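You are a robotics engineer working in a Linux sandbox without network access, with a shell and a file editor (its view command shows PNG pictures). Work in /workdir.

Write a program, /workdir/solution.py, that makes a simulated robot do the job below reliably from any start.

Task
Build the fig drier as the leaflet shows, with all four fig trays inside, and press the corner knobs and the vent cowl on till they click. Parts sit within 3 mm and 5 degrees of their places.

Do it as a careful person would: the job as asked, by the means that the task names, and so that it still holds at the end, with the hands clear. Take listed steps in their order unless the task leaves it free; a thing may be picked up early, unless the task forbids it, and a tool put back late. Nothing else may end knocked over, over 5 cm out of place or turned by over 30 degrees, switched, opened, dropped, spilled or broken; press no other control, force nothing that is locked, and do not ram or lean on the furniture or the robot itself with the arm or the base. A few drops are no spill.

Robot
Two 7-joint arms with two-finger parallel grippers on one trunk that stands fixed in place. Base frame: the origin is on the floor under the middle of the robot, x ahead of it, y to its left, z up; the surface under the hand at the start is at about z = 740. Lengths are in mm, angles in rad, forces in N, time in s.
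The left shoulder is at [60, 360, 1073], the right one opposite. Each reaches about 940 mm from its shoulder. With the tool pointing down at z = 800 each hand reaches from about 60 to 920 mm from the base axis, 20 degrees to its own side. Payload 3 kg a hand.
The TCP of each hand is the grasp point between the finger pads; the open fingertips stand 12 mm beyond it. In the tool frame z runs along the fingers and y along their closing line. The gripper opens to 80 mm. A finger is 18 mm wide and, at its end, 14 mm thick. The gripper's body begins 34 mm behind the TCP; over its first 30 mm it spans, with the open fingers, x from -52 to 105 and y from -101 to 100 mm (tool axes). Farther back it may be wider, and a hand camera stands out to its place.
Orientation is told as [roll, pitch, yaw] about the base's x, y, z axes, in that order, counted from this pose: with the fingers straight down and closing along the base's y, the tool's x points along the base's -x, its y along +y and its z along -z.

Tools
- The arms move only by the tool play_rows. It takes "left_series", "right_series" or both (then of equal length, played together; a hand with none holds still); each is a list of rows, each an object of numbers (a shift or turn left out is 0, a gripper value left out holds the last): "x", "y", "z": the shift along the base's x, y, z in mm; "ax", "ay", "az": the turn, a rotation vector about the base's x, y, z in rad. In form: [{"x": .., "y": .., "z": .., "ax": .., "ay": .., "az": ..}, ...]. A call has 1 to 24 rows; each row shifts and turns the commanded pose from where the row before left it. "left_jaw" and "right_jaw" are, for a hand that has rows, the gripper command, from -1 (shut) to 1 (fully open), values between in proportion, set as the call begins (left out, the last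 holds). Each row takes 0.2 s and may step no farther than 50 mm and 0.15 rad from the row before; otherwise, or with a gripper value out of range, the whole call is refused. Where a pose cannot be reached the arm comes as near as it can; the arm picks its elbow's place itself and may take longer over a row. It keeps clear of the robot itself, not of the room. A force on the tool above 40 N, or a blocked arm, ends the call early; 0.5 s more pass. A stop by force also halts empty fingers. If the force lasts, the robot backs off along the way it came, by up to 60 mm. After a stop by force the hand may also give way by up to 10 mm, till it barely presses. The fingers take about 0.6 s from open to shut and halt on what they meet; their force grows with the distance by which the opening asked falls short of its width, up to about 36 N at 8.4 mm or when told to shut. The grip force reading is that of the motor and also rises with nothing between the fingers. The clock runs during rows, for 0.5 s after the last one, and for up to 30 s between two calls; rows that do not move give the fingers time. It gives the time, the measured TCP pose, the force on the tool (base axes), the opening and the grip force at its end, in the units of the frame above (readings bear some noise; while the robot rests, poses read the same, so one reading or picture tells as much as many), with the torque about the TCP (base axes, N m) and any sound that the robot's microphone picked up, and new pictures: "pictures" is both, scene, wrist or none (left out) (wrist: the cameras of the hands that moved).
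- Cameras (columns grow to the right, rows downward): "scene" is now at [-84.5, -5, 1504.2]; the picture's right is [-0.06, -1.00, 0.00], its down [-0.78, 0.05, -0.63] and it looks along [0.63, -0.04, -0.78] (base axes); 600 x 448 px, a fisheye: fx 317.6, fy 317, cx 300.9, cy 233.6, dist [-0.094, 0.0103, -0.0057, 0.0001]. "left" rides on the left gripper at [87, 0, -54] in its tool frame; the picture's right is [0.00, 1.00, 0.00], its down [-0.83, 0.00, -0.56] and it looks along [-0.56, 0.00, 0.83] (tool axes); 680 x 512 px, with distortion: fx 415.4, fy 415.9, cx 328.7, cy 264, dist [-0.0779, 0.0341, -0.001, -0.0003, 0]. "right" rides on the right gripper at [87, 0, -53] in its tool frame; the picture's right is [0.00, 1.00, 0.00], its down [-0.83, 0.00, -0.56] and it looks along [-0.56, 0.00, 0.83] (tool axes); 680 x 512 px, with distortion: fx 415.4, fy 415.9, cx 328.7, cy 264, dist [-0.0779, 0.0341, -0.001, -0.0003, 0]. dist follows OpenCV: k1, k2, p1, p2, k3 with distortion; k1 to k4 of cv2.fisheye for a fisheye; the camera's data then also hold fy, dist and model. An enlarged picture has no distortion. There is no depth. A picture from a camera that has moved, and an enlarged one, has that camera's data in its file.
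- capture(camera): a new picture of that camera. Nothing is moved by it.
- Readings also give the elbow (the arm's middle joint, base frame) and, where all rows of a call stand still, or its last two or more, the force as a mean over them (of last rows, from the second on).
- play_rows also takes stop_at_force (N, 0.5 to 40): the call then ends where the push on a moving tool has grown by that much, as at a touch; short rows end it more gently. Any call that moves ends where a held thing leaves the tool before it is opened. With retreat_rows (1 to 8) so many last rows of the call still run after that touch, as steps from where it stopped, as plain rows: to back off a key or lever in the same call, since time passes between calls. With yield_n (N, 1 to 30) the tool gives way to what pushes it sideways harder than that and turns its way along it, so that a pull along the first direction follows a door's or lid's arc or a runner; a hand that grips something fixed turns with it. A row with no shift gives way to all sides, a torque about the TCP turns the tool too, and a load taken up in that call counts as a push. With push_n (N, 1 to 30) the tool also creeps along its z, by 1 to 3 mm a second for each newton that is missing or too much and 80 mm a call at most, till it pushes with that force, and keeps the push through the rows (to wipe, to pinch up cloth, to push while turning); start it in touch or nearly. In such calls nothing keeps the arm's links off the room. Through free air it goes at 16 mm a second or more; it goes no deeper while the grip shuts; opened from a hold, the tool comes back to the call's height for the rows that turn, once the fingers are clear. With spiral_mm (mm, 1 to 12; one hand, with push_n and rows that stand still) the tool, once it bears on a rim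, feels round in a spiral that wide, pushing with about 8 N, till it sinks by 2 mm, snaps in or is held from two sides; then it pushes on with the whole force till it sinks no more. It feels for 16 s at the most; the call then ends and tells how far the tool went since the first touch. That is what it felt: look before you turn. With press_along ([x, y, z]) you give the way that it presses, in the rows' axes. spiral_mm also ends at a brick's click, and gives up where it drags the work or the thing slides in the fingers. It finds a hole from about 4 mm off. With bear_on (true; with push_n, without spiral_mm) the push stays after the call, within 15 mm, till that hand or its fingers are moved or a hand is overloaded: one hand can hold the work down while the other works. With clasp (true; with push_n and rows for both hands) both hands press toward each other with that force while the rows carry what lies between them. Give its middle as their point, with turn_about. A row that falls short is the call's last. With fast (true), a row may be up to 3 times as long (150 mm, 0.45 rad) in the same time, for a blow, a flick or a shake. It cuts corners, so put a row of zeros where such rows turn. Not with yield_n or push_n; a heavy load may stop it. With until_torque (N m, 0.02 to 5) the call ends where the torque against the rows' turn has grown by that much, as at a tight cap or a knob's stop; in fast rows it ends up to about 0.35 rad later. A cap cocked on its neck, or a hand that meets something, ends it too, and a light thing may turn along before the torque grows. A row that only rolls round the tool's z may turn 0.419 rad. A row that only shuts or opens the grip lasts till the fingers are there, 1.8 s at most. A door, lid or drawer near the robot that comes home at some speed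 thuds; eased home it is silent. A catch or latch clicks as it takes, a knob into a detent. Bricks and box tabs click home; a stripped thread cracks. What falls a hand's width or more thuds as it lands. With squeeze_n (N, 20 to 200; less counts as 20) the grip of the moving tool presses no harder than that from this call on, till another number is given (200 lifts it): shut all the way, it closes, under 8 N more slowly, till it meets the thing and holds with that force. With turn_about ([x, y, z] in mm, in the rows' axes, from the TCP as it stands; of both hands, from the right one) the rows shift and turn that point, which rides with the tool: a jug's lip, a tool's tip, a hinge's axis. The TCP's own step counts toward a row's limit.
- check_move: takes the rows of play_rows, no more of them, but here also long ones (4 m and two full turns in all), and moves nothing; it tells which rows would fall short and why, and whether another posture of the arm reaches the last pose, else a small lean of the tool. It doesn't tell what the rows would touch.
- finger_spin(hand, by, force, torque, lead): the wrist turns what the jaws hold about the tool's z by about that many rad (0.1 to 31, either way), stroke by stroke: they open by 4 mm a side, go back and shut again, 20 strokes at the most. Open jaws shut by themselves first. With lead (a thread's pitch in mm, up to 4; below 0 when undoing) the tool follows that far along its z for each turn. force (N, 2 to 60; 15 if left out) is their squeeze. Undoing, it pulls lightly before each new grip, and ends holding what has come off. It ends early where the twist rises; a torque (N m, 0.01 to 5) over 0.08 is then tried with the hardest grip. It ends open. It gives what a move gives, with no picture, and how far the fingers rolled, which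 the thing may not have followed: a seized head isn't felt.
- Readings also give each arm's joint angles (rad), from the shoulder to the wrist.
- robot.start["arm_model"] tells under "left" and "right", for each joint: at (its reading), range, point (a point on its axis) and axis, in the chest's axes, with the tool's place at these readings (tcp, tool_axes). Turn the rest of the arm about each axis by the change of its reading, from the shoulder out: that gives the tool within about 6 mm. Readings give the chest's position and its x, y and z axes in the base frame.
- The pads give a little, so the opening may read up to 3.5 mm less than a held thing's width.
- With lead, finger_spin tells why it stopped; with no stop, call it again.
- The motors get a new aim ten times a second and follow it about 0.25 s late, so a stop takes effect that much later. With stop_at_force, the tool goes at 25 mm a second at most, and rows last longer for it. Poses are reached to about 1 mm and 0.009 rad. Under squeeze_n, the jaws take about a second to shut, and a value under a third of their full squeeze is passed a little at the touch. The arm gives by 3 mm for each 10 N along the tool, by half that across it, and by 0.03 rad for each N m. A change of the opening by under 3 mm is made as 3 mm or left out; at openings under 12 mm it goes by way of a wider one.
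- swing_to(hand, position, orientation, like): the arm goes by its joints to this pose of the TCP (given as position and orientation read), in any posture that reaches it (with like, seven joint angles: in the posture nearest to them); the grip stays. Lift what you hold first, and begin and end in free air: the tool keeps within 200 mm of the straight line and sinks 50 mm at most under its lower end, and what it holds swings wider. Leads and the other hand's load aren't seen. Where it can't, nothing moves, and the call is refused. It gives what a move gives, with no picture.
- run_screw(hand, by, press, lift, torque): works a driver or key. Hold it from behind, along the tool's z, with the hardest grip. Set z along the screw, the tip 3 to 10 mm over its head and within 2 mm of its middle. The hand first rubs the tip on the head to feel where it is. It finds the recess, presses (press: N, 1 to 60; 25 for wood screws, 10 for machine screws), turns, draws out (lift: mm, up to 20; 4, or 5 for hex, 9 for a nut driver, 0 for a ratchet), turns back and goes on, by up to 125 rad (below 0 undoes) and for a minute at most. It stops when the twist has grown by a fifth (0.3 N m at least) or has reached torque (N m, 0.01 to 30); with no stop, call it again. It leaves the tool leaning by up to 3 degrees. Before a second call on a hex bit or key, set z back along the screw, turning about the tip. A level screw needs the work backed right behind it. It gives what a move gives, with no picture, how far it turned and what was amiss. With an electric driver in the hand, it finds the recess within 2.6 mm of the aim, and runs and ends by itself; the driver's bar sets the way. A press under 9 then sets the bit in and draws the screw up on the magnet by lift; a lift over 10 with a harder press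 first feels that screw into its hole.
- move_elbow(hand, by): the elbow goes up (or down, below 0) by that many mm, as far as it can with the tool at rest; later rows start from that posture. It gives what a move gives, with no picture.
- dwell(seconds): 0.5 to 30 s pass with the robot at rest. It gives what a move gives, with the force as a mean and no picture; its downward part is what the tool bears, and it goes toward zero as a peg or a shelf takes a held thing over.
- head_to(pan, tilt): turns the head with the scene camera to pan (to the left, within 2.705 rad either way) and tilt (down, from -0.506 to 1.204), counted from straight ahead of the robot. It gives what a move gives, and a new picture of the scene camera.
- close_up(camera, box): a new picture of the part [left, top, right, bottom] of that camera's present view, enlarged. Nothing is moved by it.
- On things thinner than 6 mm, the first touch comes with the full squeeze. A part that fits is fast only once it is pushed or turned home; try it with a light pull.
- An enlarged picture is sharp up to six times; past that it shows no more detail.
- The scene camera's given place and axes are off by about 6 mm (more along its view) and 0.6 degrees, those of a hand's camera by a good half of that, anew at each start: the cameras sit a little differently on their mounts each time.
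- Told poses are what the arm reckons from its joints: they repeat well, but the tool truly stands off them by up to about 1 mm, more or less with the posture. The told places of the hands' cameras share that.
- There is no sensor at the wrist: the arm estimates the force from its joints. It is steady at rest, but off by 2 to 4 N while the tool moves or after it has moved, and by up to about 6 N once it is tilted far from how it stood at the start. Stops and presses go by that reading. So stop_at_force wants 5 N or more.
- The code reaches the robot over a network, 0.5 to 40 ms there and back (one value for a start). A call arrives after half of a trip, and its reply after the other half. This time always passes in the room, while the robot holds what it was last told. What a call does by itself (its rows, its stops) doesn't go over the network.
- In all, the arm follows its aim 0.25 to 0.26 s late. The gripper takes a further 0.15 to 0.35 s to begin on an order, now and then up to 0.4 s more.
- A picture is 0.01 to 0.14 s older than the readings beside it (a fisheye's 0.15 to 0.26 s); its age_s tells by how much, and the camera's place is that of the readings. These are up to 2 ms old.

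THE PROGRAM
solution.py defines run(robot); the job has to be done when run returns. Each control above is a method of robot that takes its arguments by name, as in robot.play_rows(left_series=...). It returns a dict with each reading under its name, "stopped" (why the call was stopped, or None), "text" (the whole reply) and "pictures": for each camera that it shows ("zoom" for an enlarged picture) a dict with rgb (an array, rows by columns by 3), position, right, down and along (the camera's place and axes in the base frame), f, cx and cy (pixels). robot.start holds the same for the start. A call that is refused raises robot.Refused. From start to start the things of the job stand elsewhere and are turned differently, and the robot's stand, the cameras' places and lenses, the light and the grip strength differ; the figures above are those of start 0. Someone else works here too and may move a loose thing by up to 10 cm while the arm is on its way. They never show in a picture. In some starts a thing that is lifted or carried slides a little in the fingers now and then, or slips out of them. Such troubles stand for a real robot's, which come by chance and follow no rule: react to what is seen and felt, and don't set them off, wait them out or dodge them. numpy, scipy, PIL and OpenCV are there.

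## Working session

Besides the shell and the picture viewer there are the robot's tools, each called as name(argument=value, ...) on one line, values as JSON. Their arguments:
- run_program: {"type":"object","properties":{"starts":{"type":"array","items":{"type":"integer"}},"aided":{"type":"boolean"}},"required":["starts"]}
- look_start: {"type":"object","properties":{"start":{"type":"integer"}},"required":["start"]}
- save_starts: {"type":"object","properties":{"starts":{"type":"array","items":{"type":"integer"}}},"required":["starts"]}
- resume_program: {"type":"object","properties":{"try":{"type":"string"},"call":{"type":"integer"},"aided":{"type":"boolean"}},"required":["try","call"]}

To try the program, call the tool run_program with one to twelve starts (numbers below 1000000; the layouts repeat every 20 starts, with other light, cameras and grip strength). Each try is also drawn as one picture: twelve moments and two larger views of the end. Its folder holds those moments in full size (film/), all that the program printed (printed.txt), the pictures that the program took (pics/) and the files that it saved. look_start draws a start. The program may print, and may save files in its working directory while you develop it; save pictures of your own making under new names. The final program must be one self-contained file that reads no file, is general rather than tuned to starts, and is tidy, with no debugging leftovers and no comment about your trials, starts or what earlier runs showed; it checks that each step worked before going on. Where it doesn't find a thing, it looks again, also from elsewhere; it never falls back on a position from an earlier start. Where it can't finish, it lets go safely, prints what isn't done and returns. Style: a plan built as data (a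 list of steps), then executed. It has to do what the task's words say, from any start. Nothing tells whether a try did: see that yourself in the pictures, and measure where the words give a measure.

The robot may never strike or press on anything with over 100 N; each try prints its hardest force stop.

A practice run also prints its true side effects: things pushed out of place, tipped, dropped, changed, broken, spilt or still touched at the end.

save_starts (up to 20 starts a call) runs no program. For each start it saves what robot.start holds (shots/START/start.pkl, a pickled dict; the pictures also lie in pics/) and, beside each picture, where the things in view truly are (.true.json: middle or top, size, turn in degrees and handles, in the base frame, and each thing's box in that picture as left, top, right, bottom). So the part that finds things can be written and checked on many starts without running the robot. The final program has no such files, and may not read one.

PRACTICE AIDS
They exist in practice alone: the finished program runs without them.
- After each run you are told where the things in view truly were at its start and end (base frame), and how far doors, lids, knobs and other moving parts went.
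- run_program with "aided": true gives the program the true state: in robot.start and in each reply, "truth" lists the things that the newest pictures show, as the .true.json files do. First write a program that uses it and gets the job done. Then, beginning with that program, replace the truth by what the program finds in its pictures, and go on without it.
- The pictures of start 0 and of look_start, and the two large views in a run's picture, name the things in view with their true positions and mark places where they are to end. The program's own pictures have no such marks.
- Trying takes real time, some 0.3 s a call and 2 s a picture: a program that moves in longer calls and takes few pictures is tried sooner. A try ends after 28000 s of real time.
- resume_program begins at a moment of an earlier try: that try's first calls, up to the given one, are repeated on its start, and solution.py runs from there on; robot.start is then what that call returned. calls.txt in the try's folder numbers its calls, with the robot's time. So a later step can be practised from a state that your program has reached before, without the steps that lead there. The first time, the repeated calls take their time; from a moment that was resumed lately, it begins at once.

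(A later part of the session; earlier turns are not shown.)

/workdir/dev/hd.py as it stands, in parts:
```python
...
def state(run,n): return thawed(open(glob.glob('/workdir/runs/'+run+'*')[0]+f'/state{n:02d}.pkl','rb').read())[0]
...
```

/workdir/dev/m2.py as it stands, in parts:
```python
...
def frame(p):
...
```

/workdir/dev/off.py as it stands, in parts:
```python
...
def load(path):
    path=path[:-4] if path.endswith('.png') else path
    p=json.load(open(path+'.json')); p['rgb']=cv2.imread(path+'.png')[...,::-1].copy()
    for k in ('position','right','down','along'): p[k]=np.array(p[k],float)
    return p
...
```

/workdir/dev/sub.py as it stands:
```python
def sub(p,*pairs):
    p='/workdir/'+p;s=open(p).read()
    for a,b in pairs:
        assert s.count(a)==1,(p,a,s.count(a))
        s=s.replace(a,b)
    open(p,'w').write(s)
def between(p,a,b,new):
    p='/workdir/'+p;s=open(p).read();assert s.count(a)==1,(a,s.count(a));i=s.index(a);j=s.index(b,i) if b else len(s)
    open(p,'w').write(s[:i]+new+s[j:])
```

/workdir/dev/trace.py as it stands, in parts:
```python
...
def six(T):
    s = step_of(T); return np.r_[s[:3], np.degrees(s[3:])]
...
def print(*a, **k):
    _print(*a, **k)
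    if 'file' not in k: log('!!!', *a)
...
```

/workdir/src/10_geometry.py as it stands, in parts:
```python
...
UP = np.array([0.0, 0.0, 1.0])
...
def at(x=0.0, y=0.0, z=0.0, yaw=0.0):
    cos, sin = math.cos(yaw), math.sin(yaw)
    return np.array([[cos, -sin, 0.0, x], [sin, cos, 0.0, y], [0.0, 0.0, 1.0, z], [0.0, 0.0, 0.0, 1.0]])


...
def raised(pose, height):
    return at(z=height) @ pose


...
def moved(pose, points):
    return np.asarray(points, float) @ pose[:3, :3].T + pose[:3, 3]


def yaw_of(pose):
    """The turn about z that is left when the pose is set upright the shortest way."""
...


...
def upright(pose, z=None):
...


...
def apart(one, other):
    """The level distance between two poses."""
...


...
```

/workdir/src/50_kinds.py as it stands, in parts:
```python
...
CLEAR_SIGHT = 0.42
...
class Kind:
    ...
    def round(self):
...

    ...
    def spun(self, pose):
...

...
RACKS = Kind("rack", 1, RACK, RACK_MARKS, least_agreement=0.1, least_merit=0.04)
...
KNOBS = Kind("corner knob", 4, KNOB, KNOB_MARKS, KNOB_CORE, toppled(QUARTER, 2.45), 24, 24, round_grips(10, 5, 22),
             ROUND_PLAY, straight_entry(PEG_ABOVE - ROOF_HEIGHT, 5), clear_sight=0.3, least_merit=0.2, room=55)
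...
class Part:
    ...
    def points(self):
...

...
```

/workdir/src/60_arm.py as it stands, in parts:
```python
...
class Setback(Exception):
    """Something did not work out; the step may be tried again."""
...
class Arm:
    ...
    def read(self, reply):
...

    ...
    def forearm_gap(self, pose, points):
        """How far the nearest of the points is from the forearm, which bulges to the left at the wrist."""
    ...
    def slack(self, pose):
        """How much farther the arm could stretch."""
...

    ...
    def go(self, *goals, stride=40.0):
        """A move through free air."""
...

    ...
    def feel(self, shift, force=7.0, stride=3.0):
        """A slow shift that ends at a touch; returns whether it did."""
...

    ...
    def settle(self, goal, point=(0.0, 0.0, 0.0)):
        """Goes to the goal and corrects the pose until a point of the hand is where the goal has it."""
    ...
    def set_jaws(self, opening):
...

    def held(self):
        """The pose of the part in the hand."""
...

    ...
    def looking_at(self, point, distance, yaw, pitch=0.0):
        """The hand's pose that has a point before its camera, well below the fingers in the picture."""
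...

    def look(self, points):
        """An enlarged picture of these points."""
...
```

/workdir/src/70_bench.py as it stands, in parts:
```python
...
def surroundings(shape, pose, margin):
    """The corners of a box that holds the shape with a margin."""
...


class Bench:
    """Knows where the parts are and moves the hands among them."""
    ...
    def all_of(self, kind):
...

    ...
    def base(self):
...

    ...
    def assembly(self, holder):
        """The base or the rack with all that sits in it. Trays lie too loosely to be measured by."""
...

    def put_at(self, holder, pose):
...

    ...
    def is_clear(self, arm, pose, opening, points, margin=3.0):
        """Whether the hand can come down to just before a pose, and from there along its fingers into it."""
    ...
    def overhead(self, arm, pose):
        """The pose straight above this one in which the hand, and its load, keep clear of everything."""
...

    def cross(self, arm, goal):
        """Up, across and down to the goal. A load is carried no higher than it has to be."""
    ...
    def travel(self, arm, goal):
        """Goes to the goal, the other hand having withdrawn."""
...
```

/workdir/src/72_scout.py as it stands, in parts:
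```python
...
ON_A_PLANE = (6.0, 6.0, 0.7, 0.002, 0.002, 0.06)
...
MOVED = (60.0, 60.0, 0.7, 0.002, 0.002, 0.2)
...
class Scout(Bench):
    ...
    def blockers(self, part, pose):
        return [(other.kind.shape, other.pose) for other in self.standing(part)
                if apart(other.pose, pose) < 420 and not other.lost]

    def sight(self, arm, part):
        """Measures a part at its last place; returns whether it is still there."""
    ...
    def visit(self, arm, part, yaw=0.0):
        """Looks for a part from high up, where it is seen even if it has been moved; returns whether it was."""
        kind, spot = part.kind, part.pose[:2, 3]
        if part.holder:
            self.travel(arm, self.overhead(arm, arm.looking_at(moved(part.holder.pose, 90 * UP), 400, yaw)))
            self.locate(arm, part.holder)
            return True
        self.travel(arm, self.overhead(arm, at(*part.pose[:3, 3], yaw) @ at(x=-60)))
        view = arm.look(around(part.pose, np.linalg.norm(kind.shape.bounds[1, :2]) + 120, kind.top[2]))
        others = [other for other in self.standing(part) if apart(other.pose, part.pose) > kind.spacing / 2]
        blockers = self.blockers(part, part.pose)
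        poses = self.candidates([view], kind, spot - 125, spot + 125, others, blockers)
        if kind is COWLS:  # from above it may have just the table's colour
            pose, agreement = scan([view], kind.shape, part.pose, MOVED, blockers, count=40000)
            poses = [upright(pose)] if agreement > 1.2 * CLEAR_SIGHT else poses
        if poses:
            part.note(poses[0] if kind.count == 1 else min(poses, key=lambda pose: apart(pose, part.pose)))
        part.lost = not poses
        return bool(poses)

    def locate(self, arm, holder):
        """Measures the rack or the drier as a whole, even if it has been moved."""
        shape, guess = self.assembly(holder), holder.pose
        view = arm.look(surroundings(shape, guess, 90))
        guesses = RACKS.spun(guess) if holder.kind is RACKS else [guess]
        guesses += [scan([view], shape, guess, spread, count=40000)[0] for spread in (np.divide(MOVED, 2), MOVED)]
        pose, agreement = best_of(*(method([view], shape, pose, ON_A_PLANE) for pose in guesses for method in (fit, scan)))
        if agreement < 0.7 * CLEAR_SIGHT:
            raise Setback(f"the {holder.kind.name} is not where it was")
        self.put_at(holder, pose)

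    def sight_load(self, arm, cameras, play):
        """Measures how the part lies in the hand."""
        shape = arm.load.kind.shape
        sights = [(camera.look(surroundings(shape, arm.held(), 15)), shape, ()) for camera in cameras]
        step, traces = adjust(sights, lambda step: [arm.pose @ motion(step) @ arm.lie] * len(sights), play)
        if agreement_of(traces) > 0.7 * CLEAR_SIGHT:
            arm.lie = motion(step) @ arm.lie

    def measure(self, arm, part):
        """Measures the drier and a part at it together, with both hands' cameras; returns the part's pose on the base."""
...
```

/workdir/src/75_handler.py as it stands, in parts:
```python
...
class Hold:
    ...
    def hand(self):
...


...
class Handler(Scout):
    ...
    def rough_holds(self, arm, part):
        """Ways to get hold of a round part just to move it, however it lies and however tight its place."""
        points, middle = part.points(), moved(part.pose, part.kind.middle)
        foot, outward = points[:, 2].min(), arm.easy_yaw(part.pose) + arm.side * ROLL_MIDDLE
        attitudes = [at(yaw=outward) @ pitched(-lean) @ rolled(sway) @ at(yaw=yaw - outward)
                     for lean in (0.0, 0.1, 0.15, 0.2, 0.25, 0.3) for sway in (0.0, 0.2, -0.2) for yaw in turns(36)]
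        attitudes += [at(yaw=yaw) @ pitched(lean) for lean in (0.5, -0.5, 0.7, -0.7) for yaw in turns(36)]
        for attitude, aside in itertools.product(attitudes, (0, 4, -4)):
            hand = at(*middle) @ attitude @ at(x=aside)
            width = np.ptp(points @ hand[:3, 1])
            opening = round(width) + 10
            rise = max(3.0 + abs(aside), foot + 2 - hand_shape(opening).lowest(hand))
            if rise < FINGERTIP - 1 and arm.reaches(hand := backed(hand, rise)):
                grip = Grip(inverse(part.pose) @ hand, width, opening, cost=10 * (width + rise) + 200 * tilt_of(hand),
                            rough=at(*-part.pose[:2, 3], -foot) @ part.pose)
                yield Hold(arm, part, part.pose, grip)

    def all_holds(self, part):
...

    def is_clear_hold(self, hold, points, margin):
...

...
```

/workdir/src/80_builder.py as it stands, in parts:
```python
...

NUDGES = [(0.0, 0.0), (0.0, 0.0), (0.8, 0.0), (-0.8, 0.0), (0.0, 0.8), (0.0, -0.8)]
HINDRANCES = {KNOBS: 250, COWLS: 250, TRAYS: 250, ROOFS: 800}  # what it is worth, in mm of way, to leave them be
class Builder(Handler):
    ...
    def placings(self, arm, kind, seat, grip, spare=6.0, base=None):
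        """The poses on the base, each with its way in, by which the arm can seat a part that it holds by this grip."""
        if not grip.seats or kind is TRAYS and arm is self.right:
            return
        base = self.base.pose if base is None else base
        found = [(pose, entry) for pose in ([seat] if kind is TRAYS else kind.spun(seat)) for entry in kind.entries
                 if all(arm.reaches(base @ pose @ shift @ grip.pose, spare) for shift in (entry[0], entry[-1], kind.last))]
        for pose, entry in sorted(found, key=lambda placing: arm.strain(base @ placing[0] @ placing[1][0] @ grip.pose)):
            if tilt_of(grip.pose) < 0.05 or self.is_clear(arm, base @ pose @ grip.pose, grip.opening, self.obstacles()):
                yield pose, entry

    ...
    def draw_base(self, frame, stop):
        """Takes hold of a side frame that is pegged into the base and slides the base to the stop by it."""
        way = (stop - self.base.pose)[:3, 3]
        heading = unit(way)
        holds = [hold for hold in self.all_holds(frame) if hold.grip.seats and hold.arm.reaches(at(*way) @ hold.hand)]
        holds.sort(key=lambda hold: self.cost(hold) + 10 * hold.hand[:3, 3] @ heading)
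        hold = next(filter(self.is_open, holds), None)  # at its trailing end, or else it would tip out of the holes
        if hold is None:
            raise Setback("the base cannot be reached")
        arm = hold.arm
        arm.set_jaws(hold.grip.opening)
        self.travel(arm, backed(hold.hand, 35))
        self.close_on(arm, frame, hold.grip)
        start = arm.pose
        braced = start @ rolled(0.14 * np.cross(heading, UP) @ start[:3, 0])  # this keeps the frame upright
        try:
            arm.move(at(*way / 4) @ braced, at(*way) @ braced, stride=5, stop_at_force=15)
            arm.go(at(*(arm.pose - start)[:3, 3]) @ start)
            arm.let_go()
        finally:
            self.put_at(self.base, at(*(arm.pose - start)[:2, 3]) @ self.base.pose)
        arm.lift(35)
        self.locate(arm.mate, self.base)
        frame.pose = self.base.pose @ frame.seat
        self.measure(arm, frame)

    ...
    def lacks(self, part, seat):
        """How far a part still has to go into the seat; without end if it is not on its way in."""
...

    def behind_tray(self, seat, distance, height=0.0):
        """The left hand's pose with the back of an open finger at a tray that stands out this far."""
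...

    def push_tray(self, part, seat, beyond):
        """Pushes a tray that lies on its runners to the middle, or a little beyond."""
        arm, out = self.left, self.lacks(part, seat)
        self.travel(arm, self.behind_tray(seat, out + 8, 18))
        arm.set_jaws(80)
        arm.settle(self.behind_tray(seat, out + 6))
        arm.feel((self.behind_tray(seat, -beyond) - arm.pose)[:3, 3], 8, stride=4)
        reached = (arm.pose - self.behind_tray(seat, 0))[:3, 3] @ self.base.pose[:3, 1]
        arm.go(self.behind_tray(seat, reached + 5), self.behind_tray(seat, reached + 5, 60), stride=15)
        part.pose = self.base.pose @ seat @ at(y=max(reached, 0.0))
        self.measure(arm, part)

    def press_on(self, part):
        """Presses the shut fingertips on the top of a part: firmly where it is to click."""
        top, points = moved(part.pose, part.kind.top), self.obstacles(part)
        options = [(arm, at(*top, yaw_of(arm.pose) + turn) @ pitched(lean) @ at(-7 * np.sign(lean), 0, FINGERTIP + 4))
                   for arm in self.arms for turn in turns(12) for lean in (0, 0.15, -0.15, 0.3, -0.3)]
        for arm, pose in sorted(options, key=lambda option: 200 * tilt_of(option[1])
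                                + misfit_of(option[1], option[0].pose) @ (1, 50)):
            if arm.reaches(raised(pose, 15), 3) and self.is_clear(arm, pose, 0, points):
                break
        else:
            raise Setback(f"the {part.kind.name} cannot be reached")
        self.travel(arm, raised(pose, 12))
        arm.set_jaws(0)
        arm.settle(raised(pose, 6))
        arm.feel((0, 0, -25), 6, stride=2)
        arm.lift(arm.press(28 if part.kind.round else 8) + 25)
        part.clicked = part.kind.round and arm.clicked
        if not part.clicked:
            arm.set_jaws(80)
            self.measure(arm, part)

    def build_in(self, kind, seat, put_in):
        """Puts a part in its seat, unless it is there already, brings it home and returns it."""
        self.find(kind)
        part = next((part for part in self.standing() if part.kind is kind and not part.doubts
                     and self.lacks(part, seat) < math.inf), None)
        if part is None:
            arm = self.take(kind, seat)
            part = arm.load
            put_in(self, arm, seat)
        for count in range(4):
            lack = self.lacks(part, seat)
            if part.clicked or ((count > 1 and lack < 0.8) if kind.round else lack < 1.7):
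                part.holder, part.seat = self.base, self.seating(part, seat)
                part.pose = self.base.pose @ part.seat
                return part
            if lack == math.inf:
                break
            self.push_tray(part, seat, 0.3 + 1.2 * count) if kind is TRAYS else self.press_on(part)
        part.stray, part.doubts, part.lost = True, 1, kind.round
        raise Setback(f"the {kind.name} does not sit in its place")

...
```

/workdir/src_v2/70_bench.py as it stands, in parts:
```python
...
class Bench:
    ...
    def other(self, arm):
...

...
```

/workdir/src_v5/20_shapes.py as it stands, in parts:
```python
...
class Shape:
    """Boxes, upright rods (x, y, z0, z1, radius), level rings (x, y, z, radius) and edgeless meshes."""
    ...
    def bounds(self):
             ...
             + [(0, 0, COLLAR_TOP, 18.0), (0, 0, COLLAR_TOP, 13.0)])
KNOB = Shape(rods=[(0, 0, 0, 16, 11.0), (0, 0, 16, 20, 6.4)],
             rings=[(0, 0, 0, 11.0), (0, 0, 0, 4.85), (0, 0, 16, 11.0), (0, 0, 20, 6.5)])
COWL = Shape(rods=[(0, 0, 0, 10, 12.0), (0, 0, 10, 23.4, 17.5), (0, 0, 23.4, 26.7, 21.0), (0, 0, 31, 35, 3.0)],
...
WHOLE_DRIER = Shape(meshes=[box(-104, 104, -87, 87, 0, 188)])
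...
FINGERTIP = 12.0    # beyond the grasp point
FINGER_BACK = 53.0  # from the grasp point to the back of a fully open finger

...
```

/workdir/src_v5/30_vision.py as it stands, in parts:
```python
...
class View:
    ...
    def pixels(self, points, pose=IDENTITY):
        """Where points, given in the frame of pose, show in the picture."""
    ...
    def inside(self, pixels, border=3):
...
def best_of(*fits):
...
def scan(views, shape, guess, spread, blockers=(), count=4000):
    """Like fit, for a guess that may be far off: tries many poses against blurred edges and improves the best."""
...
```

```bash
cd /workdir && python3 - <<'E'
exec(open('dev/sub.py').read())
sub('src/20_shapes.py',('''KNOB = Shape(rods=[(0, 0, 0, 16, 11.0), (0, 0, 16, 20, 6.4)],
             rings=[(0, 0, 0, 11.0), (0, 0, 0, 4.85), (0, 0, 16, 11.0), (0, 0, 20, 6.5)])''','''KNOB = Shape(rods=[(0, 0, 0, 15.7, 10.85), (0, 0, 15.7, 19.8, 6.4)],
             rings=[(0, 0, 0, 10.85), (0, 0, 0, 4.85), (0, 0, 15.7, 10.85), (0, 0, 19.8, 6.5)])'''),
('FINGER_BACK = 53.0','FINGER_BACK = 55.5'))
between('src/72_scout.py','    def locate(self, arm, holder):','    def sight_load','''    def overlook(self, arm, holder, yaw=0.0):
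        self.travel(arm, self.overhead(arm, arm.looking_at(moved(holder.pose, 90 * UP), 400, yaw)))
        self.locate(arm, holder)

    def locate(self, arm, holder):
        """Measures the rack or the drier as a whole, even if it has been moved, from elsewhere if need be."""
        shape, guess, mate = self.assembly(holder), upright(holder.pose, self.table_z), arm.mate
        blockers = self.blockers(holder, guess) + ([(mate.load.kind.shape, mate.held())] if mate.load else [])
        for yaw in (None, 1.0, 1.5):
            if yaw:
                self.cross(arm, self.overhead(arm, arm.looking_at(moved(guess, 90 * UP), 520, -yaw * arm.side, -0.3)))
            views = [arm.look(surroundings(shape, guess, 90))]
            guesses = RACKS.spun(guess) if holder.kind is RACKS else [guess]
            guesses += [scan(views, shape, guess, spread, blockers, 40000)[0] for spread in (np.divide(MOVED, 2), MOVED)]
            pose, agreement = best_of(*(method(views, shape, upright(pose, self.table_z), ON_A_PLANE, blockers)
                                        for pose in guesses for method in (fit, scan)))
            if agreement > CLEAR_SIGHT * (1.0 if apart(pose, guess) < 20 else 1.25) \\
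                    and views[0].inside(views[0].pixels(moved(pose, shape.bounds.mean(0))), 60):
                return self.put_at(holder, pose)
        raise Setback(f"the {holder.kind.name} is not where it was")

''')
sub('src/72_scout.py',
('''            self.travel(arm, self.overhead(arm, arm.looking_at(moved(part.holder.pose, 90 * UP), 400, yaw)))
            self.locate(arm, part.holder)
''','''            self.overlook(arm, part.holder, yaw)
'''),
('''                if apart(other.pose, pose) < 420 and not other.lost]''','''                if apart(other.pose, pose) < 420 and not other.lost and other.holder is not part]'''),
('''            base = self.base.pose
            drier, pose''','''            base = upright(self.base.pose, self.table_z)
            drier, pose'''))
sub('src/75_handler.py',('itertools.product(attitudes, (0, 4, -4))','itertools.product(attitudes, (0, 4, -4, 7, -7))'))
sub('src/80_builder.py',
('''        self.locate(arm.mate, self.base)
        frame.pose''','''        self.overlook(arm, self.base)
        frame.pose'''),
('(0.8, 0.0), (-0.8, 0.0), (0.0, 0.8), (0.0, -0.8)','(1.3, 0.0), (-1.3, 0.0), (0.0, 1.3), (0.0, -1.3)'),
('''self.push_tray(part, seat, 0.3 + 1.2 * count) if kind''','''self.push_tray(part, seat) if kind'''))
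between('src/80_builder.py','    def push_tray(','    def press_on','''    def push_tray(self, part, seat):
        """Pushes a tray that lies on its runners to the middle, the last few millimetres by sight."""
        arm, out, inward = self.left, self.lacks(part, seat), -self.base.pose[:3, 1]
        self.travel(arm, self.behind_tray(seat, out + 8, 18))
        arm.set_jaws(80)
        arm.settle(self.behind_tray(seat, out + 6))
        stride = out + 2.5
        for _ in range(4):
            arm.feel(stride * inward, 8, stride=4)
            reached = (self.behind_tray(seat, 0) - arm.pose)[:3, 3] @ inward
            part.pose = self.base.pose @ seat @ at(y=min(reached, out))
            self.measure(arm, part)
            out = self.lacks(part, seat)
            stride = out + 0.5
            if not 0.4 < out < 10:
                break
        back = at(*(-5 * inward)) @ arm.pose
        arm.go(back, raised(back, 60), stride=15)

''')
E
cat > /tmp/t4.py <<'E'
exec(open('/workdir/dev/hd.py').read())
Bench.can_go=lambda *a:True
for n in (4,6,19):
  b=state('037_start32',n); rack=b.all_of(RACKS)[0]
  k=max([p for p in b.parts if p.kind is KNOBS and not p.holder],key=lambda p:p.pose[0,3]); print(n,k.pose[:3,3],six(rack.pose),b.base.pose[:3,3])
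  t=time.time(); H=b.all_holds(k); print(len(H),time.time()-t)
  H=[h for h in H if b.is_clear(h.arm,h.hand,h.grip.opening,rack.points(),1.)]; print(len(H))
  for h in H[:6]: print(h.arm.name[0],'%.0f'%np.degrees(yaw_of(h.hand)),h.hand[:3,2].round(2),h.hand[:3,3].round(),'slack %.0f'%h.arm.slack(h.hand),b.is_clear_hold(h,rack.points(),3.),[round(h.arm.forearm_gap(h.hand,moved(at(0,dy)@b.base.pose,WHOLE_DRIER.skin))) for dy in (0,20,40,60)])
E
python3 /tmp/t4.py; python3 dev/mt.py 036_start32 2 0.8 553 557 > /dev/null
```

```text
4 [ 762.31 -561.98  739.18] [ 825.01 -251.16  736.19    0.      0.     89.87] [789.32   1.61 740.29]
2065 0.30916571617126465
2011
r -18 [0. 0. 1.] [ 762. -562.  754.] slack 67 True [301, 320, 340, 360]
r -3 [0. 0. 1.] [ 762. -562.  754.] slack 67 True [301, 320, 340, 360]
r -33 [0. 0. 1.] [ 762. -562.  754.] slack 67 True [301, 320, 340, 360]
r 12 [0. 0. 1.] [ 762. -562.  754.] slack 67 True [301, 320, 340, 360]
r -48 [0. 0. 1.] [ 762. -562.  754.] slack 67 True [301, 320, 340, 360]
r 27 [0. 0. 1.] [ 762. -562.  754.] slack 67 True [301, 320, 340, 360]
6 [ 762.31 -561.98  739.18] [ 835.12 -254.26  737.63   -0.13   -0.12   90.18] [790.71   0.34 738.67]
2065 0.29653286933898926
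2011
r -18 [0. 0. 1.] [ 762. -562.  754.] slack 67 True [300, 320, 339, 359]
r -3 [0. 0. 1.] [ 762. -562.  754.] slack 67 True [300, 320, 339, 359]
r -33 [0. 0. 1.] [ 762. -562.  754.] slack 67 True [300, 320, 339, 359]
r 12 [0. 0. 1.] [ 762. -562.  754.] slack 67 True [300, 320, 339, 359]
r -48 [0. 0. 1.] [ 762. -562.  754.] slack 67 True [300, 320, 339, 359]
r 27 [0. 0. 1.] [ 762. -562.  754.] slack 67 True [300, 320, 339, 359]
19 [ 854.82 -140.69  754.86] [ 835.89 -253.73  736.77   -0.05    0.29   90.16] [653.    -6.81 740.06]
763 0.26364994049072266
0
```

```bash
cd /workdir && wc -l src/*.py && ls runs | tail -15
```

```text
   107 src/10_geometry.py
   164 src/20_shapes.py
   194 src/30_vision.py
   223 src/40_finding.py
   175 src/50_kinds.py
   206 src/60_arm.py
   130 src/70_bench.py
   310 src/72_scout.py
   222 src/75_handler.py
   427 src/80_builder.py
    45 src/90_plan.py
  2203 total
036_start28
036_start29
036_start31
036_start32
037_start24
037_start25
037_start31
037_start32
037_start33
037_start34
037_start35
037_start36
037_start37
037_start38
037_start39
```

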